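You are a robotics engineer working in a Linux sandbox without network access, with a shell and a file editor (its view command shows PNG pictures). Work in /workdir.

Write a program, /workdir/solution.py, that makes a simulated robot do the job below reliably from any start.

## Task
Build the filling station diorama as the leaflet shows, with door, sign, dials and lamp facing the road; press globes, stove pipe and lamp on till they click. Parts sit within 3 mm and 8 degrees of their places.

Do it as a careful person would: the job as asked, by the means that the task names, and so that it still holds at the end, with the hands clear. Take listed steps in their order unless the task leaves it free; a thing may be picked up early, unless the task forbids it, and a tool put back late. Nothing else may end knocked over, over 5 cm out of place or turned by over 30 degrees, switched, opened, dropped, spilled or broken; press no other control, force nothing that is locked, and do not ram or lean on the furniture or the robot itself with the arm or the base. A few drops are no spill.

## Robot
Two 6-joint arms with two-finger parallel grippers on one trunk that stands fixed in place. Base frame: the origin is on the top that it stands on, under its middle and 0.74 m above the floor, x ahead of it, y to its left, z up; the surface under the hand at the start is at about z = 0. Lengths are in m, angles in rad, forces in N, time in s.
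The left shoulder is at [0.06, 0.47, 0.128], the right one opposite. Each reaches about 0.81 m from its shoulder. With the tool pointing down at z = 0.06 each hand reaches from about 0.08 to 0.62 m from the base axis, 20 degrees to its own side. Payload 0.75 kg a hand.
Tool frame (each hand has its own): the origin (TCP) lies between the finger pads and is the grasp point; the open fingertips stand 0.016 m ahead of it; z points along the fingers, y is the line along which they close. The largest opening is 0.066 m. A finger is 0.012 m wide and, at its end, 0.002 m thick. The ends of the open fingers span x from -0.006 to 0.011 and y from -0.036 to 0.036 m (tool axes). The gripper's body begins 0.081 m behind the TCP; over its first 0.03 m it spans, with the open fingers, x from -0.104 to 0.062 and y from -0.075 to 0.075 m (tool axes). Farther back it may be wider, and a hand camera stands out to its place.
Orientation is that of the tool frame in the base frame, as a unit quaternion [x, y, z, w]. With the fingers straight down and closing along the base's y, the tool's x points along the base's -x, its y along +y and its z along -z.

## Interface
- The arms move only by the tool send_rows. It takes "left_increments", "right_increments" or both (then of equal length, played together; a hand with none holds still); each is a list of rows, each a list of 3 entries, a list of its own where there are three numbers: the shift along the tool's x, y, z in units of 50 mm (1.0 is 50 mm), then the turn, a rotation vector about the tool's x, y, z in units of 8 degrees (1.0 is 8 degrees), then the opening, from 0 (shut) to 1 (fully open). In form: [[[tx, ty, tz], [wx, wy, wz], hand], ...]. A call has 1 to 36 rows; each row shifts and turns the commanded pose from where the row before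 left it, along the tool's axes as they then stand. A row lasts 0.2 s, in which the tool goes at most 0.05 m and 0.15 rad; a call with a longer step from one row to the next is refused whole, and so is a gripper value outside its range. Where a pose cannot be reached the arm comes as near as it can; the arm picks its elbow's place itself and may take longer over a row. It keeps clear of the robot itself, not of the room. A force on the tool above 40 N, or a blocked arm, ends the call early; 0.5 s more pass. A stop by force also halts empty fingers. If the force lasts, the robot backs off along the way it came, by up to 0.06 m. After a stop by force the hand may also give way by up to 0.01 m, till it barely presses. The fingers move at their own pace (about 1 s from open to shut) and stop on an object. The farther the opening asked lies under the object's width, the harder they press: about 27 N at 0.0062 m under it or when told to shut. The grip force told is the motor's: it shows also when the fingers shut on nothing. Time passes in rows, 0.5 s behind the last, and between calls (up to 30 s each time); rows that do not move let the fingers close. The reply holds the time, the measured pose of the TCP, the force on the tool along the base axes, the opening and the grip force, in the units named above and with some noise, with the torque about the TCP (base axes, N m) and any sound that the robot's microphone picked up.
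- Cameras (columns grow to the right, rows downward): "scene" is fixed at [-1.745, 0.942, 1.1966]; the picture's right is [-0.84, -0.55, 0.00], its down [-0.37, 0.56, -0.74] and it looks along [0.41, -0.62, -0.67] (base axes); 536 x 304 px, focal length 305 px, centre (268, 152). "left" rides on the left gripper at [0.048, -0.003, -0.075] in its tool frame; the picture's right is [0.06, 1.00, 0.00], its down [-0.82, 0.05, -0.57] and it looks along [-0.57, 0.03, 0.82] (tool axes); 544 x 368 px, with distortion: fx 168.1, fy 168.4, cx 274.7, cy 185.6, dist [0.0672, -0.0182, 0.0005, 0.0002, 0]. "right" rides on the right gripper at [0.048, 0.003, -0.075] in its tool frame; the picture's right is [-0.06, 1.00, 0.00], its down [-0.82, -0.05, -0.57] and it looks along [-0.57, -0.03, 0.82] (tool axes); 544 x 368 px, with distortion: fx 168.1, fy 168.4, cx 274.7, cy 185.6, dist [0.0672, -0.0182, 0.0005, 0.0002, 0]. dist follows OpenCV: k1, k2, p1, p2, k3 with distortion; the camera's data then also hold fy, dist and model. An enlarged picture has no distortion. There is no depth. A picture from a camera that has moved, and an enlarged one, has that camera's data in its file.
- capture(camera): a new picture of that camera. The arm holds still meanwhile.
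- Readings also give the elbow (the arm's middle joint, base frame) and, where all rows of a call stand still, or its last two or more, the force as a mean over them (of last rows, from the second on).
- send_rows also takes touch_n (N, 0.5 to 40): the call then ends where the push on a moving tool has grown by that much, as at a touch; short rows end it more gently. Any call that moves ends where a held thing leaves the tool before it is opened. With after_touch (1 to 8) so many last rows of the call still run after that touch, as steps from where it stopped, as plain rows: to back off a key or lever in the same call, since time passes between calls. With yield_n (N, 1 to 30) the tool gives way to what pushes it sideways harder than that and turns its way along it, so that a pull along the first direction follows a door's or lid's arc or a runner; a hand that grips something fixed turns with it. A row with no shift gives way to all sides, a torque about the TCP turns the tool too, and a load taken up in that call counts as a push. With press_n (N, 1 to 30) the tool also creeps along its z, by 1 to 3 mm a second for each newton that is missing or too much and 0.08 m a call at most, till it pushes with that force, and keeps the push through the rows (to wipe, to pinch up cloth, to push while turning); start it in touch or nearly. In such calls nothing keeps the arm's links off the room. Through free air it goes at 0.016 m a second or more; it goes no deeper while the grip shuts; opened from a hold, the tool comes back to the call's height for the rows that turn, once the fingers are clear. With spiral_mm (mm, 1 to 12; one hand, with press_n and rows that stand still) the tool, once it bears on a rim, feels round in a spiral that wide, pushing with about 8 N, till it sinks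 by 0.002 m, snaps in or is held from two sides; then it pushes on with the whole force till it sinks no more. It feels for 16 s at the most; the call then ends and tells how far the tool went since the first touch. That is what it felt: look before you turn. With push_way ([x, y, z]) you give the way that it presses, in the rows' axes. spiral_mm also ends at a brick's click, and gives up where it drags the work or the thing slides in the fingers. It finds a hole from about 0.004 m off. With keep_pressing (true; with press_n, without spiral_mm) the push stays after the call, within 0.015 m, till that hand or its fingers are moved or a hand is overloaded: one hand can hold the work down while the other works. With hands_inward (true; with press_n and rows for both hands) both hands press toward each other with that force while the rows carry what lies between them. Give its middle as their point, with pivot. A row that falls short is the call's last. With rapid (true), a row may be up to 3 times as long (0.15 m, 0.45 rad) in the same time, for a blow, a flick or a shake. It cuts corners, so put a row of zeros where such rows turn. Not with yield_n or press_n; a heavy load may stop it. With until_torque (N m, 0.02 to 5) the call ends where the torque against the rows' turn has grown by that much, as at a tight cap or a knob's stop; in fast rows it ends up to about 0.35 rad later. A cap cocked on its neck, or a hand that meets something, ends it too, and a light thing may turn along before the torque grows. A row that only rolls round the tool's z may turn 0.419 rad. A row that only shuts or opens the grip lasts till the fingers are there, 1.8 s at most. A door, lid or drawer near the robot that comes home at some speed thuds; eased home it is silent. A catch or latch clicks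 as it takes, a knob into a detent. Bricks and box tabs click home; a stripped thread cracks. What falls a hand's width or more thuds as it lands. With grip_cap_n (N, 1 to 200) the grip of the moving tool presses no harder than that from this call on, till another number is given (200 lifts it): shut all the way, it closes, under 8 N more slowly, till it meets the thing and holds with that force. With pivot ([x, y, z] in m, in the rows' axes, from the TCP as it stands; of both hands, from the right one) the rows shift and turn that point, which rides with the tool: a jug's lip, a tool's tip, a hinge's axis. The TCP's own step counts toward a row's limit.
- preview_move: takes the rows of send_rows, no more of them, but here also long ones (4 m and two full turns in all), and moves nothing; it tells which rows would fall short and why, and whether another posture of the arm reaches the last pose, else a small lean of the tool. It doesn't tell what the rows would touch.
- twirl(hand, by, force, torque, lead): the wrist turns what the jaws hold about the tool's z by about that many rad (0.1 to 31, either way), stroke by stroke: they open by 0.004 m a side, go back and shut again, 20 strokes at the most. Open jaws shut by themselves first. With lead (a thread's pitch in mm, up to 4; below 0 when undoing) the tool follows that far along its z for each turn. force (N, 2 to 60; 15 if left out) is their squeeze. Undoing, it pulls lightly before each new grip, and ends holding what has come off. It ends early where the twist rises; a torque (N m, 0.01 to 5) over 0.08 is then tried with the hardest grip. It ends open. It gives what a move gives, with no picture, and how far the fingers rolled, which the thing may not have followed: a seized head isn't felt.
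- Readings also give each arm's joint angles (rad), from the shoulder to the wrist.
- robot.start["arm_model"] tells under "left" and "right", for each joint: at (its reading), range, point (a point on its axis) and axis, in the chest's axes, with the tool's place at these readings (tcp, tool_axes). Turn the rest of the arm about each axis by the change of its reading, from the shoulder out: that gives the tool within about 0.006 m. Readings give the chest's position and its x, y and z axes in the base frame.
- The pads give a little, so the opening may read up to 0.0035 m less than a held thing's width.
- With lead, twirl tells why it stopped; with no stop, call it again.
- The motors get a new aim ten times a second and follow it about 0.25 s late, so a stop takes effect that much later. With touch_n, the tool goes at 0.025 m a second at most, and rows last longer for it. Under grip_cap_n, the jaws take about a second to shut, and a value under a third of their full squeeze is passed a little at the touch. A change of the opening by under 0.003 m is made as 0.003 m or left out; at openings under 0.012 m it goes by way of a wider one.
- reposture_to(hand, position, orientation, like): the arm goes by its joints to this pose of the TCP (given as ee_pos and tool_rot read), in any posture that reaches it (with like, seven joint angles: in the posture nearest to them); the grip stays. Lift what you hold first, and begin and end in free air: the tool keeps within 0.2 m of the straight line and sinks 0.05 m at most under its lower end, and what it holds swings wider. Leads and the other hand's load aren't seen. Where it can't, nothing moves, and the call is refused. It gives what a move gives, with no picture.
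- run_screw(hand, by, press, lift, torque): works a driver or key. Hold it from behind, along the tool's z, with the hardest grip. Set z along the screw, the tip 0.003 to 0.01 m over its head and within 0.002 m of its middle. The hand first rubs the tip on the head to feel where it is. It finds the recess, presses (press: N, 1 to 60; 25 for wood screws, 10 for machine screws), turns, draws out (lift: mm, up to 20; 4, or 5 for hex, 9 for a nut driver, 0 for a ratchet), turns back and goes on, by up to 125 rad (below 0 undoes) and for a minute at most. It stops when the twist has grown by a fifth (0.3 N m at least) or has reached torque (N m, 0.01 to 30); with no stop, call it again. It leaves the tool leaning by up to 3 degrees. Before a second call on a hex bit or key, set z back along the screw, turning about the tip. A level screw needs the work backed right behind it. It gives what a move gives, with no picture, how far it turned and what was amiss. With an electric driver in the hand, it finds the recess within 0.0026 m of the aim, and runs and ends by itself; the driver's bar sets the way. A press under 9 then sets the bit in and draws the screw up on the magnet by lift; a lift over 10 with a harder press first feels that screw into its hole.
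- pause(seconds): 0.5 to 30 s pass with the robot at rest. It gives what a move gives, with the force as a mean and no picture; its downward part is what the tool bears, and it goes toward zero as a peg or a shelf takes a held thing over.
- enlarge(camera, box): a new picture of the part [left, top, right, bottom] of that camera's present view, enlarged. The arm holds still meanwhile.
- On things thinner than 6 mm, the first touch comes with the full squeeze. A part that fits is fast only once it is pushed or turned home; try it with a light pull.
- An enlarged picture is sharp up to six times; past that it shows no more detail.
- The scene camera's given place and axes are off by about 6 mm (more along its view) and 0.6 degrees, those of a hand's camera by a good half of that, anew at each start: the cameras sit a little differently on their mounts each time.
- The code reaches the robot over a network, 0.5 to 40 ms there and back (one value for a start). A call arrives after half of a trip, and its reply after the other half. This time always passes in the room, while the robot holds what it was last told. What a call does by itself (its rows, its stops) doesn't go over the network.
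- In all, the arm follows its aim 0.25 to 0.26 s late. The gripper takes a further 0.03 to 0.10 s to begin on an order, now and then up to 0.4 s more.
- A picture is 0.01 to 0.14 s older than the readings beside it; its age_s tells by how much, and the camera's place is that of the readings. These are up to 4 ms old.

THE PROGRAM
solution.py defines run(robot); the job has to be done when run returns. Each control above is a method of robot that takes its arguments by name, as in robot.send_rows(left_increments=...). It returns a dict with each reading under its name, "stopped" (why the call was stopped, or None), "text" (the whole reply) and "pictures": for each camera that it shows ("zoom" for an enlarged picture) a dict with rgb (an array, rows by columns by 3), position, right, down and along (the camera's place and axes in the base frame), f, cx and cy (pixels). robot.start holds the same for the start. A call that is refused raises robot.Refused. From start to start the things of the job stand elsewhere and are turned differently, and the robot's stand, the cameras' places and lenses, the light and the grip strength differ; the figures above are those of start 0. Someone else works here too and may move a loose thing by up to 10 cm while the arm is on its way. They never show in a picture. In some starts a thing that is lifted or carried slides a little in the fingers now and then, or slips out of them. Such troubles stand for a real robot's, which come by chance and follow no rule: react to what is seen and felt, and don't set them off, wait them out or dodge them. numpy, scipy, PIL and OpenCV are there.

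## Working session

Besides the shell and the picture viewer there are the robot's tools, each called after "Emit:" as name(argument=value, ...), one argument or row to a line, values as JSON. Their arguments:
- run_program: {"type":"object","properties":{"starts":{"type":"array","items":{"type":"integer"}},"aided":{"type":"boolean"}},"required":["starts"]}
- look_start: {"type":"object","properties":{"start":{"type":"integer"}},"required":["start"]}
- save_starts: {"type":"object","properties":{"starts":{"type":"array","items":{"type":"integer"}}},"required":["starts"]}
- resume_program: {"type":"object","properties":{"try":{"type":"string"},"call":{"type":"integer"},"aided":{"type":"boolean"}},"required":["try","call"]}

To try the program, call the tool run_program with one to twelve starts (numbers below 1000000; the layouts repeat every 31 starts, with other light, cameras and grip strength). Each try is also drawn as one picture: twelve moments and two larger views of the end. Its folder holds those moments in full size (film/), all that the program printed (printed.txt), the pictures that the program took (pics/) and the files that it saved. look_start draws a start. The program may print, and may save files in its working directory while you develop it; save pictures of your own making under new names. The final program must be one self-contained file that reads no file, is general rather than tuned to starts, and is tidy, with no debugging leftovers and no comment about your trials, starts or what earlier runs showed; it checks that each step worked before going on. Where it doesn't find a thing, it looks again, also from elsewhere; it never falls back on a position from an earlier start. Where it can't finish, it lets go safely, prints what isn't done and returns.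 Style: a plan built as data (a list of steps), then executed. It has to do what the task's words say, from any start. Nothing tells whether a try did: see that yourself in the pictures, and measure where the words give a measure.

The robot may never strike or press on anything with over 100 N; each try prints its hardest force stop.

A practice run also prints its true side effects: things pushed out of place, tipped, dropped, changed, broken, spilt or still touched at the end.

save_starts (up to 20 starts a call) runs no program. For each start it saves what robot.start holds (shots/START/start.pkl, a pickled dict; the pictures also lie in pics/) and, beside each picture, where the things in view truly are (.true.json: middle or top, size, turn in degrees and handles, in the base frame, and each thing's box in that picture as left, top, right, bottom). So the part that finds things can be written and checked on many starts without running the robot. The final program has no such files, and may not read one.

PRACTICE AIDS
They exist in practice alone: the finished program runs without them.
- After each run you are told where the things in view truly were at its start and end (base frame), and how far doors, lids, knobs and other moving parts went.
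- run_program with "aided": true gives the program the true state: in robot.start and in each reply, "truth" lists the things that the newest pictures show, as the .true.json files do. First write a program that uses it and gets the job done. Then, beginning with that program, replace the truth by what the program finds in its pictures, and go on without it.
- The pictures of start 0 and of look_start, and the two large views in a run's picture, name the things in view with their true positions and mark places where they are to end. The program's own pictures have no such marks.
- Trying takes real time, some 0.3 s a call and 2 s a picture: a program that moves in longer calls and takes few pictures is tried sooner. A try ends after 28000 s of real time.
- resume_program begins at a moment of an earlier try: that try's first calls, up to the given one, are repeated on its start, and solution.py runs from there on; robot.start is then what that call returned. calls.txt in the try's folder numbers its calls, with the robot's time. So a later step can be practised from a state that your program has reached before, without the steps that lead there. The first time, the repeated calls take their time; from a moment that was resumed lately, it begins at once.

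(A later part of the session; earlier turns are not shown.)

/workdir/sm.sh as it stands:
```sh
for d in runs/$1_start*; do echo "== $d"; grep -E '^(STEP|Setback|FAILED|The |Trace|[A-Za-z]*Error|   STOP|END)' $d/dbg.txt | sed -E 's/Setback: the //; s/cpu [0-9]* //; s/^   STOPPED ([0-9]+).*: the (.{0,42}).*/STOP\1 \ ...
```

Emit:
run_program(
  starts=[33,16,52,56,48,39,44,34,11,13,18,37],
)

```text
start 33: the program ran to its end; ended at 1830 s after 813 calls; force stops 1, the hardest at 48 N; side effects: none; picture: runs/023_start33/film.png
truly, at the start (base frame, m): shop counter middle [0.176, 0.4, 0.01], turned 7.0 degrees; brick back wall middle [0.427, 0.311, 0.047], turned -90.0 degrees; brick side wall middle [0.355, 0.336, 0.047], turned -90.0 degrees; brick side wall middle [0.283, 0.336, 0.047], turned -90.0 degrees; shop front middle [0.295, 0.216, 0.047], turned 0.0 degrees; flat roof middle [0.407, -0.259, 0.02], turned -88.0 degrees; garage sign middle [0.427, 0.201, 0.024], turned -90.0 degrees; pump island middle [0.286, -0.255, 0.019], turned 64.0 degrees; red petrol pump middle [0.2, -0.073, 0.04], turned -21.0 degrees; yellow petrol pump middle [0.176, -0.115, 0.04], turned 43.0 degrees; oil drum middle [0.22, -0.336, 0.025], turned -54.0 degrees; stove pipe middle [0.289, -0.374, 0.017], turned 165.0 degrees; pump globe middle [0.289, 0.162, 0.018], turned -11.0 degrees; street lamp middle [0.343, -0.398, 0.013], turned -85.0 degrees; diorama base middle [0.325, -0.009, 0.059], turned -90.0 degrees; blue project board middle [0.315, -0.009, 0.01], turned -90.0 degrees
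truly, at the end (base frame, m): shop counter middle [0.369, 0.056, 0.04], turned -89.0 degrees; brick side wall middle [0.366, 0.107, 0.063], turned 0.0 degrees; brick side wall middle [0.367, 0.006, 0.063], turned -180.0 degrees; shop front middle [0.336, 0.057, 0.063], turned -90.0 degrees; flat roof middle [0.367, 0.057, 0.112], turned -90.0 degrees; garage sign middle [0.336, 0.058, 0.125], turned -90.0 degrees; pump island middle [0.28, -0.063, 0.035], turned 90.0 degrees; red petrol pump middle [0.28, -0.04, 0.067], turned -91.0 degrees; yellow petrol pump middle [0.28, -0.087, 0.067], turned -90.0 degrees; oil drum middle [0.371, -0.04, 0.041], turned 152.0 degrees; picket fence middle [0.401, -0.088, 0.045], turned -90.0 degrees; stove pipe middle [0.387, 0.017, 0.129], turned -171.0 degrees; pump globe middle [0.28, -0.04, 0.104], turned 119.0 degrees; pump globe middle [0.28, -0.087, 0.104], turned 101.0 degrees; street lamp middle [0.337, -0.126, 0.078], turned -90.0 degrees
missing []

start 16: the program ran to its end; ended at 1838 s after 791 calls; force stops 0; side effects: none; picture: runs/023_start16/film.png
truly, at the start (base frame, m): shop counter middle [0.226, 0.394, 0.021], turned 100.0 degrees; brick back wall middle [0.477, 0.311, 0.047], turned -90.0 degrees; brick side wall middle [0.405, 0.336, 0.047], turned -90.0 degrees; brick side wall middle [0.333, 0.336, 0.047], turned -90.0 degrees; shop front middle [0.345, 0.216, 0.047], turned 0.0 degrees; flat roof middle [0.457, -0.259, 0.02], turned -88.0 degrees; garage sign middle [0.477, 0.201, 0.024], turned -90.0 degrees; pump island middle [0.36, -0.254, 0.019], turned 86.0 degrees; red petrol pump middle [0.244, -0.099, 0.04], turned -116.0 degrees; yellow petrol pump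 middle [0.168, -0.3, 0.011], turned 10.0 degrees; oil drum middle [0.236, -0.377, 0.025], turned -25.0 degrees; picket fence middle [0.247, 0.196, 0.029], turned -90.0 degrees; stove pipe middle [0.295, -0.409, 0.013], turned 151.0 degrees; pump globe middle [0.243, 0.014, 0.018], turned -143.0 degrees; pump globe middle [0.355, 0.261, 0.018], turned 69.0 degrees; street lamp middle [0.386, -0.388, 0.014], turned -94.0 degrees
truly, at the end (base frame, m): shop counter middle [0.419, 0.057, 0.04], turned 90.0 degrees; brick back wall middle [0.447, 0.057, 0.063], turned 90.0 degrees; brick side wall middle [0.416, 0.106, 0.063], turned -180.0 degrees; brick side wall middle [0.416, 0.007, 0.063], turned -180.0 degrees; shop front middle [0.385, 0.056, 0.063], turned -90.0 degrees; flat roof middle [0.415, 0.057, 0.112], turned -90.0 degrees; garage sign middle [0.384, 0.057, 0.125], turned -90.0 degrees; pump island middle [0.329, -0.064, 0.035], turned -90.0 degrees; red petrol pump middle [0.329, -0.041, 0.067], turned -91.0 degrees; yellow petrol pump middle [0.329, -0.087, 0.067], turned -90.0 degrees; oil drum middle [0.421, -0.04, 0.041], turned -168.0 degrees; picket fence middle [0.451, -0.089, 0.045], turned -90.0 degrees; stove pipe middle [0.436, 0.017, 0.129], turned 166.0 degrees; pump globe middle [0.329, -0.087, 0.104], turned 106.0 degrees; pump globe middle [0.329, -0.041, 0.104], turned 91.0 degrees; street lamp middle [0.387, -0.126, 0.078], turned -92.0 degrees
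missing []

start 52: the program ran to its end; ended at 1806 s after 735 calls; force stops 0; side effects: none; picture: runs/023_start52/film.png
truly, at the start (base frame, m): shop counter middle [0.203, 0.363, 0.024], turned 133.0 degrees; brick back wall middle [0.427, 0.311, 0.047], turned -90.0 degrees; brick side wall middle [0.355, 0.336, 0.047], turned -90.0 degrees; brick side wall middle [0.283, 0.336, 0.047], turned -90.0 degrees; shop front middle [0.295, 0.216, 0.047], turned 0.0 degrees; flat roof middle [0.407, -0.259, 0.02], turned -88.0 degrees; garage sign middle [0.427, 0.201, 0.024], turned -90.0 degrees; pump island middle [0.31, -0.254, 0.019], turned 86.0 degrees; red petrol pump middle [0.111, -0.075, 0.009], turned 66.0 degrees; yellow petrol pump middle [0.194, -0.183, 0.04], turned -20.0 degrees; oil drum middle [0.376, -0.368, 0.025], turned 3.0 degrees; picket fence middle [0.197, 0.196, 0.029], turned -90.0 degrees; stove pipe middle [0.173, -0.381, 0.017], turned 33.0 degrees; pump globe middle [0.199, -0.223, 0.018], turned 153.0 degrees; street lamp middle [0.429, -0.368, 0.017], turned 140.0 degrees; diorama base middle [0.325, -0.009, 0.059], turned -90.0 degrees
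truly, at the end (base frame, m): brick side wall middle [0.366, 0.005, 0.063], turned 180.0 degrees; brick side wall middle [0.366, 0.106, 0.063], turned 0.0 degrees; shop front middle [0.335, 0.055, 0.063], turned -90.0 degrees; flat roof middle [0.366, 0.056, 0.112], turned -90.0 degrees; garage sign middle [0.335, 0.057, 0.125], turned -90.0 degrees; pump island middle [0.279, -0.064, 0.035], turned 90.0 degrees; red petrol pump middle [0.28, -0.041, 0.067], turned -90.0 degrees; yellow petrol pump middle [0.279, -0.087, 0.067], turned -90.0 degrees; oil drum middle [0.371, -0.041, 0.041], turned -163.0 degrees; picket fence middle [0.402, -0.089, 0.045], turned -90.0 degrees; stove pipe middle [0.386, 0.016, 0.129], turned -132.0 degrees; pump globe middle [0.28, -0.041, 0.104], turned 117.0 degrees; pump globe middle [0.279, -0.087, 0.104], turned -124.0 degrees; street lamp middle [0.337, -0.128, 0.078], turned -89.0 degrees
missing []

start 56: the program ran to its end; ended at 1713 s after 698 calls; force stops 0; side effects: none; picture: runs/023_start56/film.png
truly, at the start (base frame, m): shop counter middle [0.203, 0.239, 0.024], turned -27.0 degrees; brick back wall middle [0.427, 0.261, 0.047], turned -90.0 degrees; brick side wall middle [0.355, 0.286, 0.047], turned -90.0 degrees; brick side wall middle [0.283, 0.286, 0.047], turned -90.0 degrees; shop front middle [0.295, 0.166, 0.047], turned 0.0 degrees; flat roof middle [0.407, -0.309, 0.02], turned -88.0 degrees; garage sign middle [0.427, 0.151, 0.024], turned -90.0 degrees; pump island middle [0.304, -0.292, 0.019], turned -50.0 degrees; red petrol pump middle [0.178, -0.316, 0.04], turned 138.0 degrees; yellow petrol pump middle [0.126, -0.168, 0.011], turned -6.0 degrees; oil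 drum middle [0.19, -0.439, 0.025], turned -54.0 degrees; picket fence middle [0.197, 0.146, 0.029], turned -90.0 degrees; pump globe middle [0.184, 0.042, 0.018], turned -156.0 degrees; pump globe middle [0.18, -0.099, 0.018], turned -15.0 degrees; street lamp middle [0.264, -0.439, 0.017], turned 99.0 degrees; diorama base middle [0.325, -0.059, 0.059], turned -90.0 degrees
truly, at the end (base frame, m): shop counter middle [0.369, 0.006, 0.04], turned 90.0 degrees; brick side wall middle [0.366, -0.044, 0.063], turned 179.0 degrees; shop front middle [0.336, 0.005, 0.063], turned -90.0 degrees; flat roof middle [0.366, 0.006, 0.112], turned -90.0 degrees; garage sign middle [0.334, 0.007, 0.125], turned -90.0 degrees; pump island middle [0.279, -0.114, 0.035], turned 90.0 degrees; red petrol pump middle [0.28, -0.091, 0.067], turned -90.0 degrees; yellow petrol pump middle [0.279, -0.137, 0.067], turned -92.0 degrees; oil drum middle [0.371, -0.091, 0.041], turned -147.0 degrees; picket fence middle [0.401, -0.14, 0.045], turned -90.0 degrees; stove pipe middle [0.386, -0.034, 0.129], turned 74.0 degrees; pump globe middle [0.28, -0.091, 0.104], turned 60.0 degrees; pump globe middle [0.279, -0.137, 0.104], turned 88.0 degrees; street lamp middle [0.337, -0.177, 0.078], turned -90.0 degrees; diorama base middle [0.325, -0.059, 0.059], turned -90.0 degrees; blue project board middle [0.315, -0.059, 0.01], turned -90.0 degrees
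truly, parts that move: brown mailer front wall turns from 90 (shut) to 0 (open) degrees: 0 at the start, 0 to 0 on the way, 0 at the end
missing []

start 48: the program ran to its end; ended at 1745 s after 730 calls; force stops 0; side effects: none; picture: runs/023_start48/film.png
truly, at the start (base frame, m): shop counter middle [0.248, 0.279, 0.024], turned -108.0 degrees; brick back wall middle [0.477, 0.311, 0.047], turned -90.0 degrees; brick side wall middle [0.405, 0.336, 0.047], turned -90.0 degrees; brick side wall middle [0.333, 0.336, 0.047], turned -90.0 degrees; shop front middle [0.345, 0.216, 0.047], turned 0.0 degrees; flat roof middle [0.473, -0.238, 0.02], turned -87.0 degrees; garage sign middle [0.477, 0.201, 0.024], turned -90.0 degrees; pump island middle [0.36, -0.254, 0.019], turned 86.0 degrees; yellow petrol pump middle [0.307, -0.242, 0.04], turned -128.0 degrees; oil drum middle [0.344, -0.354, 0.025], turned 160.0 degrees; picket fence middle [0.247, 0.196, 0.029], turned -90.0 degrees; stove pipe middle [0.218, -0.409, 0.008], turned -96.0 degrees; pump globe middle [0.433, 0.212, 0.018], turned -105.0 degrees; pump globe middle [0.343, 0.16, 0.018], turned 121.0 degrees; street lamp middle [0.518, -0.368, 0.013], turned -8.0 degrees; diorama base middle [0.375, -0.009, 0.059], turned -90.0 degrees
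truly, at the end (base frame, m): brick back wall middle [0.447, 0.056, 0.063], turned 90.0 degrees; brick side wall middle [0.416, 0.107, 0.063], turned 180.0 degrees; brick side wall middle [0.416, 0.007, 0.063], turned -180.0 degrees; shop front middle [0.385, 0.056, 0.063], turned -90.0 degrees; flat roof middle [0.415, 0.056, 0.112], turned -90.0 degrees; garage sign middle [0.384, 0.056, 0.125], turned -90.0 degrees; pump island middle [0.329, -0.064, 0.035], turned 90.0 degrees; red petrol pump middle [0.33, -0.041, 0.067], turned -90.0 degrees; yellow petrol pump middle [0.329, -0.087, 0.067], turned -90.0 degrees; oil drum middle [0.421, -0.041, 0.041], turned -7.0 degrees; picket fence middle [0.451, -0.088, 0.045], turned -90.0 degrees; stove pipe middle [0.435, 0.016, 0.129], turned -116.0 degrees; pump globe middle [0.33, -0.041, 0.104], turned 89.0 degrees; pump globe middle [0.329, -0.087, 0.104], turned 83.0 degrees; street lamp middle [0.387, -0.127, 0.078], turned -89.0 degrees
missing []

start 39: the program ran to its end; ended at 1901 s after 806 calls; force stops 0; side effects: none; picture: runs/023_start39/film.png
truly, at the start (base frame, m): shop counter middle [0.444, 0.324, 0.024], turned 81.0 degrees; brick back wall middle [0.477, 0.311, 0.047], turned -90.0 degrees; brick side wall middle [0.405, 0.336, 0.047], turned -90.0 degrees; brick side wall middle [0.333, 0.336, 0.047], turned -90.0 degrees; shop front middle [0.345, 0.216, 0.047], turned 0.0 degrees; flat roof middle [0.457, -0.259, 0.02], turned -88.0 degrees; garage sign middle [0.477, 0.201, 0.024], turned -90.0 degrees; pump island middle [0.36, -0.254, 0.019], turned 86.0 degrees; red petrol pump middle [0.241, -0.064, 0.04], turned 44.0 degrees; yellow petrol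 pump middle [0.239, -0.027, 0.04], turned 10.0 degrees; oil drum middle [0.236, -0.32, 0.025], turned 145.0 degrees; picket fence middle [0.247, 0.196, 0.029], turned -90.0 degrees; stove pipe middle [0.268, -0.424, 0.008], turned -75.0 degrees; pump globe middle [0.198, 0.214, 0.013], turned -118.0 degrees; pump globe middle [0.193, -0.092, 0.009], turned -18.0 degrees; street lamp middle [0.47, -0.386, 0.013], turned -75.0 degrees
truly, at the end (base frame, m): brick side wall middle [0.416, 0.106, 0.063], turned 180.0 degrees; brick side wall middle [0.417, 0.005, 0.063], turned 180.0 degrees; shop front middle [0.385, 0.056, 0.063], turned -90.0 degrees; flat roof middle [0.416, 0.055, 0.112], turned -90.0 degrees; garage sign middle [0.385, 0.055, 0.125], turned -90.0 degrees; pump island middle [0.329, -0.064, 0.035], turned 90.0 degrees; red petrol pump middle [0.33, -0.041, 0.067], turned -90.0 degrees; yellow petrol pump middle [0.33, -0.087, 0.067], turned -90.0 degrees; oil drum middle [0.421, -0.041, 0.041], turned -37.0 degrees; picket fence middle [0.451, -0.089, 0.045], turned -90.0 degrees; stove pipe middle [0.436, 0.015, 0.129], turned -17.0 degrees; pump globe middle [0.33, -0.087, 0.104], turned -62.0 degrees; pump globe middle [0.33, -0.041, 0.104], turned -14.0 degrees; street lamp middle [0.387, -0.127, 0.078], turned -89.0 degrees
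missing []

start 44: the program ran to its end; ended at 1709 s after 728 calls; force stops 0; side effects: none; picture: runs/023_start44/film.png
truly, at the start (base frame, m): shop counter middle [0.209, 0.413, 0.01], turned 2.0 degrees; brick back wall middle [0.427, 0.311, 0.047], turned -90.0 degrees; brick side wall middle [0.355, 0.336, 0.047], turned -90.0 degrees; brick side wall middle [0.283, 0.336, 0.047], turned -90.0 degrees; shop front middle [0.295, 0.216, 0.047], turned 0.0 degrees; flat roof middle [0.407, -0.259, 0.02], turned -88.0 degrees; garage sign middle [0.427, 0.201, 0.024], turned -90.0 degrees; pump island middle [0.287, -0.217, 0.019], turned -26.0 degrees; red petrol pump middle [0.191, -0.092, 0.04], turned -123.0 degrees; yellow petrol pump middle [0.18, -0.142, 0.04], turned -24.0 degrees; picket fence middle [0.197, 0.196, 0.029], turned -90.0 degrees; stove pipe middle [0.265, -0.346, 0.017], turned 175.0 degrees; pump globe middle [0.282, 0.178, 0.018], turned 31.0 degrees; street lamp middle [0.322, -0.341, 0.017], turned 137.0 degrees; diorama base middle [0.325, -0.009, 0.059], turned -90.0 degrees; blue project board middle [0.315, -0.009, 0.01], turned -90.0 degrees
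truly, at the end (base frame, m): brick side wall middle [0.367, 0.006, 0.063], turned 180.0 degrees; brick side wall middle [0.367, 0.106, 0.063], turned 0.0 degrees; shop front middle [0.335, 0.056, 0.063], turned -90.0 degrees; flat roof middle [0.367, 0.056, 0.112], turned -90.0 degrees; garage sign middle [0.336, 0.055, 0.125], turned -90.0 degrees; pump island middle [0.279, -0.064, 0.035], turned -90.0 degrees; red petrol pump middle [0.279, -0.041, 0.067], turned -90.0 degrees; yellow petrol pump middle [0.279, -0.086, 0.067], turned -89.0 degrees; oil drum middle [0.371, -0.041, 0.041], turned -65.0 degrees; picket fence middle [0.402, -0.089, 0.045], turned -90.0 degrees; stove pipe middle [0.387, 0.016, 0.129], turned -157.0 degrees; pump globe middle [0.279, -0.086, 0.104], turned 27.0 degrees; pump globe middle [0.279, -0.041, 0.104], turned 46.0 degrees; street lamp middle [0.337, -0.127, 0.078], turned -89.0 degrees
missing []

start 34: the program ran to its end; ended at 1266 s after 790 calls; force stops 1, the hardest at 52 N; side effects: none; picture: runs/023_start34/film.png
truly, at the start (base frame, m): shop counter middle [0.225, 0.351, 0.024], turned -94.0 degrees; brick back wall middle [0.427, 0.311, 0.047], turned -90.0 degrees; brick side wall middle [0.355, 0.336, 0.047], turned -90.0 degrees; brick side wall middle [0.283, 0.336, 0.047], turned -90.0 degrees; shop front middle [0.295, 0.216, 0.047], turned 0.0 degrees; flat roof middle [0.407, -0.259, 0.02], turned -88.0 degrees; garage sign middle [0.427, 0.201, 0.024], turned -90.0 degrees; pump island middle [0.31, -0.254, 0.019], turned 86.0 degrees; yellow petrol pump middle [0.202, -0.063, 0.04], turned 83.0 degrees; oil drum middle [0.199, -0.39, 0.025], turned -80.0 degrees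; picket fence middle [0.197, 0.196, 0.029], turned -90.0 degrees; stove pipe middle [0.453, -0.42, 0.008], turned -65.0 degrees; pump globe middle [0.27, 0.167, 0.018], turned 106.0 degrees; pump globe middle [0.195, 0.084, 0.018], turned -96.0 degrees; street lamp middle [0.326, -0.403, 0.013], turned -85.0 degrees; diorama base middle [0.325, -0.009, 0.059], turned -90.0 degrees
truly, at the end (base frame, m): shop counter middle [0.369, 0.056, 0.04], turned -90.0 degrees; brick back wall middle [0.398, 0.056, 0.063], turned 90.0 degrees; brick side wall middle [0.366, 0.006, 0.063], turned -180.0 degrees; brick side wall middle [0.367, 0.106, 0.063], turned 0.0 degrees; shop front middle [0.336, 0.056, 0.063], turned -90.0 degrees; flat roof middle [0.366, 0.057, 0.112], turned -90.0 degrees; garage sign middle [0.334, 0.057, 0.125], turned -90.0 degrees; pump island middle [0.279, -0.064, 0.035], turned -90.0 degrees; red petrol pump middle [0.279, -0.042, 0.067], turned -90.0 degrees; yellow petrol pump middle [0.279, -0.087, 0.067], turned -90.0 degrees; oil drum middle [0.371, -0.041, 0.041], turned 156.0 degrees; picket fence middle [0.402, -0.089, 0.045], turned -90.0 degrees; stove pipe middle [0.386, 0.017, 0.129], turned -11.0 degrees; pump globe middle [0.279, -0.087, 0.104], turned 90.0 degrees; pump globe middle [0.279, -0.042, 0.104], turned 60.0 degrees; street lamp middle [0.343, -0.136, 0.078], turned -26.0 degrees
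missing []

start 11: the program ran to its end; ended at 1991 s after 811 calls; force stops 0; side effects: none; picture: runs/023_start11/film.png
truly, at the start (base frame, m): shop counter middle [0.298, 0.358, 0.01], turned -43.0 degrees; brick back wall middle [0.477, 0.261, 0.047], turned -90.0 degrees; brick side wall middle [0.405, 0.286, 0.047], turned -90.0 degrees; brick side wall middle [0.333, 0.286, 0.047], turned -90.0 degrees; shop front middle [0.345, 0.166, 0.047], turned 0.0 degrees; flat roof middle [0.457, -0.309, 0.02], turned -88.0 degrees; garage sign middle [0.477, 0.151, 0.024], turned -90.0 degrees; pump island middle [0.338, -0.274, 0.019], turned -15.0 degrees; red petrol pump middle [0.232, -0.287, 0.04], turned -124.0 degrees; yellow petrol pump middle [0.234, -0.18, 0.04], turned 2.0 degrees; oil drum middle [0.236, -0.426, 0.025], turned 17.0 degrees; picket fence middle [0.247, 0.146, 0.029], turned -90.0 degrees; stove pipe middle [0.375, -0.458, 0.013], turned -9.0 degrees; pump globe middle [0.191, 0.22, 0.009], turned 132.0 degrees; pump globe middle [0.225, -0.082, 0.018], turned -180.0 degrees; street lamp middle [0.38, -0.364, 0.017], turned 172.0 degrees
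truly, at the end (base frame, m): brick side wall middle [0.416, -0.044, 0.063], turned -179.0 degrees; shop front middle [0.385, 0.006, 0.063], turned -90.0 degrees; flat roof middle [0.416, 0.006, 0.112], turned -90.0 degrees; garage sign middle [0.385, 0.006, 0.125], turned -90.0 degrees; pump island middle [0.329, -0.113, 0.035], turned 90.0 degrees; red petrol pump middle [0.329, -0.09, 0.067], turned -90.0 degrees; yellow petrol pump middle [0.329, -0.137, 0.067], turned -90.0 degrees; oil drum middle [0.421, -0.091, 0.041], turned -86.0 degrees; picket fence middle [0.451, -0.138, 0.045], turned -90.0 degrees; stove pipe middle [0.436, -0.034, 0.129], turned -177.0 degrees; pump globe middle [0.329, -0.137, 0.104], turned 101.0 degrees; pump globe middle [0.329, -0.09, 0.104], turned -118.0 degrees; street lamp middle [0.387, -0.177, 0.078], turned -89.0 degrees; diorama base middle [0.375, -0.059, 0.059], turned -90.0 degrees; blue project board middle [0.365, -0.059, 0.01], turned -90.0 degrees
missing []

start 13: the program ran to its end; ended at 1798 s after 770 calls; force stops 0; side effects: none; picture: runs/023_start13/film.png
truly, at the start (base frame, m): shop counter middle [0.209, 0.413, 0.01], turned 2.0 degrees; brick back wall middle [0.427, 0.311, 0.047], turned -90.0 degrees; brick side wall middle [0.355, 0.336, 0.047], turned -90.0 degrees; brick side wall middle [0.283, 0.336, 0.047], turned -90.0 degrees; shop front middle [0.295, 0.216, 0.047], turned 0.0 degrees; flat roof middle [0.407, -0.259, 0.02], turned -88.0 degrees; garage sign middle [0.427, 0.201, 0.024], turned -90.0 degrees; pump island middle [0.287, -0.217, 0.019], turned -26.0 degrees; red petrol pump middle [0.191, -0.092, 0.04], turned -123.0 degrees; yellow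 petrol pump middle [0.18, -0.142, 0.04], turned -24.0 degrees; oil drum middle [0.183, -0.326, 0.025], turned 104.0 degrees; picket fence middle [0.197, 0.196, 0.029], turned -90.0 degrees; stove pipe middle [0.265, -0.346, 0.017], turned 175.0 degrees; pump globe middle [0.282, 0.178, 0.018], turned 31.0 degrees; pump globe middle [0.168, -0.27, 0.018], turned 136.0 degrees; street lamp middle [0.322, -0.341, 0.017], turned 137.0 degrees
truly, at the end (base frame, m): brick side wall middle [0.367, 0.006, 0.063], turned -180.0 degrees; brick side wall middle [0.366, 0.106, 0.063], turned 0.0 degrees; shop front middle [0.335, 0.056, 0.063], turned -90.0 degrees; flat roof middle [0.366, 0.056, 0.112], turned -90.0 degrees; garage sign middle [0.335, 0.056, 0.125], turned -90.0 degrees; pump island middle [0.28, -0.063, 0.035], turned -90.0 degrees; red petrol pump middle [0.28, -0.04, 0.067], turned -90.0 degrees; yellow petrol pump middle [0.28, -0.086, 0.067], turned -90.0 degrees; oil drum middle [0.372, -0.04, 0.041], turned -25.0 degrees; picket fence middle [0.402, -0.088, 0.045], turned -90.0 degrees; stove pipe middle [0.386, 0.016, 0.129], turned 97.0 degrees; pump globe middle [0.28, -0.086, 0.104], turned -31.0 degrees; pump globe middle [0.28, -0.04, 0.104], turned 124.0 degrees; street lamp middle [0.337, -0.127, 0.078], turned -90.0 degrees
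missing []

start 18: the program ran to its end; ended at 1694 s after 676 calls; force stops 0; side effects: none; picture: runs/023_start18/film.png
truly, at the start (base frame, m): shop counter middle [0.205, 0.194, 0.024], turned 88.0 degrees; brick back wall middle [0.427, 0.211, 0.047], turned -90.0 degrees; brick side wall middle [0.355, 0.236, 0.047], turned -90.0 degrees; brick side wall middle [0.283, 0.236, 0.047], turned -90.0 degrees; shop front middle [0.295, 0.116, 0.047], turned 0.0 degrees; flat roof middle [0.373, -0.393, 0.02], turned -95.0 degrees; garage sign middle [0.427, 0.101, 0.024], turned -90.0 degrees; pump island middle [0.197, -0.303, 0.019], turned 175.0 degrees; red petrol pump middle [0.184, -0.218, 0.04], turned -11.0 degrees; yellow petrol pump middle [0.179, -0.257, 0.04], turned -84.0 degrees; oil drum middle [0.241, -0.463, 0.025], turned -74.0 degrees; picket fence middle [0.197, 0.096, 0.029], turned -90.0 degrees; stove pipe middle [0.294, -0.415, 0.017], turned 117.0 degrees; pump globe middle [0.176, -0.382, 0.018], turned 61.0 degrees; street lamp middle [0.288, -0.478, 0.018], turned -82.0 degrees; diorama base middle [0.325, -0.109, 0.059], turned -90.0 degrees
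truly, at the end (base frame, m): brick side wall middle [0.366, 0.006, 0.063], turned -180.0 degrees; brick side wall middle [0.366, -0.094, 0.063], turned 0.0 degrees; shop front middle [0.335, -0.043, 0.063], turned -90.0 degrees; flat roof middle [0.366, -0.043, 0.112], turned -90.0 degrees; garage sign middle [0.336, -0.043, 0.125], turned -90.0 degrees; pump island middle [0.279, -0.164, 0.035], turned 90.0 degrees; red petrol pump middle [0.279, -0.14, 0.067], turned -90.0 degrees; yellow petrol pump middle [0.28, -0.186, 0.067], turned -90.0 degrees; oil drum middle [0.371, -0.141, 0.041], turned -144.0 degrees; picket fence middle [0.402, -0.188, 0.045], turned -90.0 degrees; stove pipe middle [0.386, -0.083, 0.129], turned 56.0 degrees; pump globe middle [0.28, -0.186, 0.104], turned 8.0 degrees; pump globe middle [0.279, -0.14, 0.104], turned -94.0 degrees; street lamp middle [0.337, -0.226, 0.078], turned -91.0 degrees; diorama base middle [0.325, -0.109, 0.059], turned -90.0 degrees; blue project board middle [0.315, -0.109, 0.01], turned -90.0 degrees
missing []

start 37: the program did not end by itself; ended at 105 s after 73 calls; force stops 0; side effects: none; picture: runs/023_start37/film.png
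truly, at the start (base frame, m): shop counter middle [0.45, 0.315, 0.024], turned 90.0 degrees; brick back wall middle [0.477, 0.311, 0.047], turned -90.0 degrees; brick side wall middle [0.405, 0.336, 0.047], turned -90.0 degrees; brick side wall middle [0.333, 0.336, 0.047], turned -90.0 degrees; shop front middle [0.345, 0.216, 0.047], turned 0.0 degrees; flat roof middle [0.457, -0.259, 0.02], turned -88.0 degrees; garage sign middle [0.477, 0.201, 0.024], turned -90.0 degrees; pump island middle [0.322, -0.284, 0.019], turned -169.0 degrees; red petrol pump middle [0.217, -0.143, 0.04], turned 27.0 degrees; yellow petrol pump middle [0.17, -0.267, 0.011], turned 153.0 degrees; oil drum middle [0.432, -0.359, 0.025], turned -77.0 degrees; picket fence middle [0.247, 0.196, 0.029], turned -90.0 degrees; stove pipe middle [0.55, -0.316, 0.008], turned 49.0 degrees; pump globe middle [0.304, 0.187, 0.018], turned -72.0 degrees; street lamp middle [0.323, -0.413, 0.009], turned -96.0 degrees; diorama base middle [0.375, -0.009, 0.059], turned -90.0 degrees
truly, at the end (base frame, m): shop counter middle [0.45, 0.315, 0.024], turned 90.0 degrees; brick back wall middle [0.477, 0.311, 0.047], turned -90.0 degrees; brick side wall middle [0.405, 0.336, 0.047], turned -90.0 degrees; brick side wall middle [0.333, 0.336, 0.047], turned -90.0 degrees; shop front middle [0.345, 0.216, 0.047], turned 0.0 degrees; flat roof middle [0.457, -0.259, 0.02], turned -88.0 degrees; garage sign middle [0.477, 0.201, 0.024], turned -90.0 degrees; pump island middle [0.322, -0.284, 0.019], turned -169.0 degrees; red petrol pump middle [0.217, -0.143, 0.04], turned 27.0 degrees; yellow petrol pump middle [0.17, -0.267, 0.011], turned 153.0 degrees; oil drum middle [0.432, -0.359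, 0.025], turned -77.0 degrees; picket fence middle [0.247, 0.196, 0.029], turned -90.0 degrees; stove pipe middle [0.55, -0.316, 0.008], turned 49.0 degrees; pump globe middle [0.176, -0.019, 0.009], turned -84.0 degrees; pump globe middle [0.304, 0.187, 0.018], turned -72.0 degrees; street lamp middle [0.323, -0.413, 0.009], turned -96.0 degrees
```

```bash
cd /workdir; ls runs/023_start37; cat runs/023_start37/printed.txt | tail -20; tail -15 runs/023_start37/dbg.txt; tail -5 runs/023_start37/calls.txt; cat t20.out; free -m; bash sm.sh 023
```

```text
calls.txt
dbg.txt
film
film.png
log.pkl
pics
printed.txt
solution.py
  search 37 lamp [ 337. -421.   11.] up0.1 e0.77 c0.66 | [ 337. -421.   11.] up0.1 e0.77 c0.66 | [ 337. -422.   10.] up0.0 e0.75 c0.67
  seek 37 t39 lamp 1.10 [ 337. -421.   11.]
  search 37 sign [479. 196.  24.] up1.0 e0.60 c0.26 | [249. 187.  24.] up1.0 e0.38 c0.30
  weigh sign -0.25 -> 0.25 REVERSED
  weigh sign 0.29 -> 0.54 
  weigh sign 0.40 -> 0.94 
  seek 37 t39 sign 0.73 [479. 196.  24.]
  search 37 fence [249. 186.  29.] up1.0 e0.39 c0.24 | [ 170. -513.   20.] up1.0 e0.20 c0.06
  seek 37 t39 fence 0.51 [249. 186.  29.]
  search 37 stove pipe [ 562. -321.    8.] up0.0 e0.56 c0.37 | [ 562. -321.    8.] up0.0 e0.56 c0.35 | [ 170. -507.    8.] up0.0 e0.42 c0.28
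  seek 37 t39 stove pipe 0.74 [ 562. -321.    8.]
  search 37 red pump's globe [306. 177.  18.] up0.2 e0.61 c0.61 | [ 552. -285.    9.] up0.2 e0.38 c0.04 | [ 539. -298.   11.] up0.3 e0.41 c-0.04 | [ 555. -279.    9.] up0.2 e0.37 c0.04 | [ 568. -274.    9.] up0.2 e0.28 c0.08 | [ 580. -311.    9.] up0.2 e0.28 c0.03 | [ 604. -307.    9.] up0.2 e0.25 c0.06 | [ 594. -268.    9.] up0.2 e0.12 c0.10
  seek 37 t39 red pump's globe 0.92 [306. 177.  18.]
  search 37 yellow pump's globe [ 552. -285.    9.] up0.2 e0.38 c0.04 | [ 539. -298.   11.] up0.3 e0.41 c-0.04 | [ 555. -279.    9.] up0.2 e0.37 c0.04 | [ 568. -274.    9.] up0.2 e0.28 c0.08 | [ 580. -289.    9.] up0.2 e0.29 c0.04 | [ 580. -311.    9.] up0.2 e0.28 c0.03 | [ 604. -307.    9.] up0.2 e0.25 c0.06 | [ 594. -268.    9.] up0.2 e0.12 c0.10
  seek 37 t39 yellow pump's globe 0.40 [ 552. -285.    9.]
69 99.0 s capture
70 99.2 s enlarge
71 99.2 s enlarge
72 105.3 s send_rows
73 105.3 s capture
0 right l11.9|red p r24.0 r8.5|lamp r25.6 r9.8
1 oil d r11.6|red p r20.2 r3.7|lamp r21.0 r3.6
2 count l28.8 l5.3
3 
4 stove r11.1|red p r19.9 r3.7
5 count l22.3 r4.3|right l12.2
6 count l20.2 l4.3|stove r26.6 r9.0|yello r19.1 r3.6|red p l12.1
7 count l34.5 l20.3 l4.6|lamp r21.0 r3.6
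8 count l20.2 l4.3|lamp r27.3 r9.9
9 
10 right l11.9|lamp r23.5 r3.6
11 count l21.5 l5.5|right l11.9
12 count l20.5 l4.6|yello l12.2
13 count l34.1 l20.1 l4.3|stove r11.3|lamp r24.3 r3.5|red p l14.5
14 lamp r39.5 r22.7 r3.4
               total        used        free      shared  buff/cache   available
Mem:            3984         778        2690          13         764        3206
Swap:              0           0           0
== runs/023_start11
 457 pump island|pump island is not where it was thought to be.
 648 yellow pump's globe|yellow pump's globe is not where it was thought to be.|right arm has no room where it is to go.|END 811 {'send_rows': [491, 1067.750121831894], 'capture': [|

== runs/023_start13
 706 yellow pump's globe|END 770 {'send_rows': [526, 1060.4622247219086], 'capture': |

== runs/023_start16
 324 stove pipe|fingers do not get round the stove pipe.|right hand is held up.
 573 yellow pump|yellow pump is not where it was thought to be.
 748 yellow pump's globe|END 791 {'send_rows': [536, 1051.0789608955383], 'capture': |

== runs/023_start18
 638 yellow pump's globe|END 676 {'send_rows': [447, 965.9354662895203], 'capture': [|

== runs/023_start33
STEP 37 counter|STOP47 force on the tool passed its limit at 48 N
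 746 yellow pump's globe|END 813 {'send_rows': [575, 1125.247133731842], 'capture': [|

== runs/023_start34
 613 lamp|STOP624 force on the tool passed its limit at 52 N|lamp cannot be gripped and carried as it seems to lie.|right hand is held up.|lamp cannot be gripped and carried as it seems to lie.
 749 yellow pump's globe|END 790 {'send_rows': [540, 863.6991903781891], 'capture': [|

== runs/023_start37

== runs/023_start39
 740 yellow pump's globe|END 806 {'send_rows': [561, 1088.4586951732635], 'capture': |

== runs/023_start44
 662 yellow pump's globe|END 728 {'send_rows': [513, 995.3736276626587], 'capture': [|

== runs/023_start48
 306 stove pipe|stove pipe is not where it was thought to be.
 423 fence|fingers do not get round the fence.
 575 lamp|lamp is not where it was thought to be.
 690 yellow pump's globe|END 730 {'send_rows': [480, 969.0828218460083], 'capture': [|

== runs/023_start52
 440 pump island|pump island is not where it was thought to be.
 667 yellow pump's globe|END 735 {'send_rows': [511, 1054.147010564804], 'capture': [|

== runs/023_start56
 535 lamp|right hand is held up.
 656 yellow pump's globe|END 698 {'send_rows': [486, 998.0634880065918], 'capture': [|
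```

```bash
cd /workdir && ps aux --sort=-rss | head -8; dmesg 2>/dev/null | tail -5; cat /sys/fs/cgroup/memory.events 2>/dev/null; cat /sys/fs/cgroup/memory.peak /sys/fs/cgroup/memory.max 2>/dev/null; ls -la runs/023_start37 runs/023_start18; df -h /workdir | tail -1
```

```text
USER       PID %CPU %MEM    VSZ   RSS TTY      STAT START   TIME COMMAND
root         1  0.7  0.3  66048 13796 ?        S<Ll Dec25   4:00 /process_api --firecracker-init --addr 0.0.0.0:2024 --max-ws-buffer-size 32768 --block-local-connections --log-vsock-port 5002 --control-vsock-port 5001 --listen-vsock-port 2024 --tcp-readiness-only --auth-required
agent    18768  0.0  0.1   7112  4204 ?        R    01:00   0:00 ps aux --sort=-rss
agent     6454  0.0  0.0   5940  3448 ?        Ss   Dec25   0:00 bash /dev/fd/3
agent    18769  0.0  0.0   7696  3260 ?        S    01:00   0:00 head -8
agent    18765  0.0  0.0   5940  3184 ?        S    01:00   0:00 bash /dev/fd/3
runs/023_start18:
total 141576
drwxr-xr-x  5 agent agent      4096 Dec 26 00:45 .
drwxr-xr-x 91 agent agent      4096 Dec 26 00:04 ..
-rw-r--r--  1 agent agent     14485 Jan  1  1970 calls.txt
drwxr-xr-x  2 agent agent      4096 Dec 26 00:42 ck
-rw-r--r--  1 agent agent    100353 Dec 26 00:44 dbg.txt
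drwxr-xr-x  2 agent agent      4096 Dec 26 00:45 film
-rw-r--r--  1 agent agent   1255149 Jan  1  1970 film.png
-rw-r--r--  1 agent agent 143410809 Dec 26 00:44 log.pkl
drwxr-xr-x  2 agent agent     20480 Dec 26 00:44 pics
-rw-r--r--  1 agent agent        11 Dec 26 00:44 printed.txt
-rw-r--r--  1 agent agent    133270 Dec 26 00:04 solution.py

runs/023_start37:
total 33984
drwxr-xr-x  4 agent agent     4096 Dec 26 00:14 .
drwxr-xr-x 91 agent agent     4096 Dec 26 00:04 ..
-rw-r--r--  1 agent agent     1344 Jan  1  1970 calls.txt
-rw-r--r--  1 agent agent     3446 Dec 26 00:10 dbg.txt
drwxr-xr-x  2 agent agent     4096 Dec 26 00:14 film
-rw-r--r--  1 agent agent  1198196 Jan  1  1970 film.png
-rw-r--r--  1 agent agent 33435624 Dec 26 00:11 log.pkl
drwxr-xr-x  2 agent agent     4096 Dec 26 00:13 pics
-rw-r--r--  1 agent agent        0 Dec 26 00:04 printed.txt
-rw-r--r--  1 agent agent   133270 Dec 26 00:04 solution.py
/dev/vda        252G   17G   65G  21% /
```

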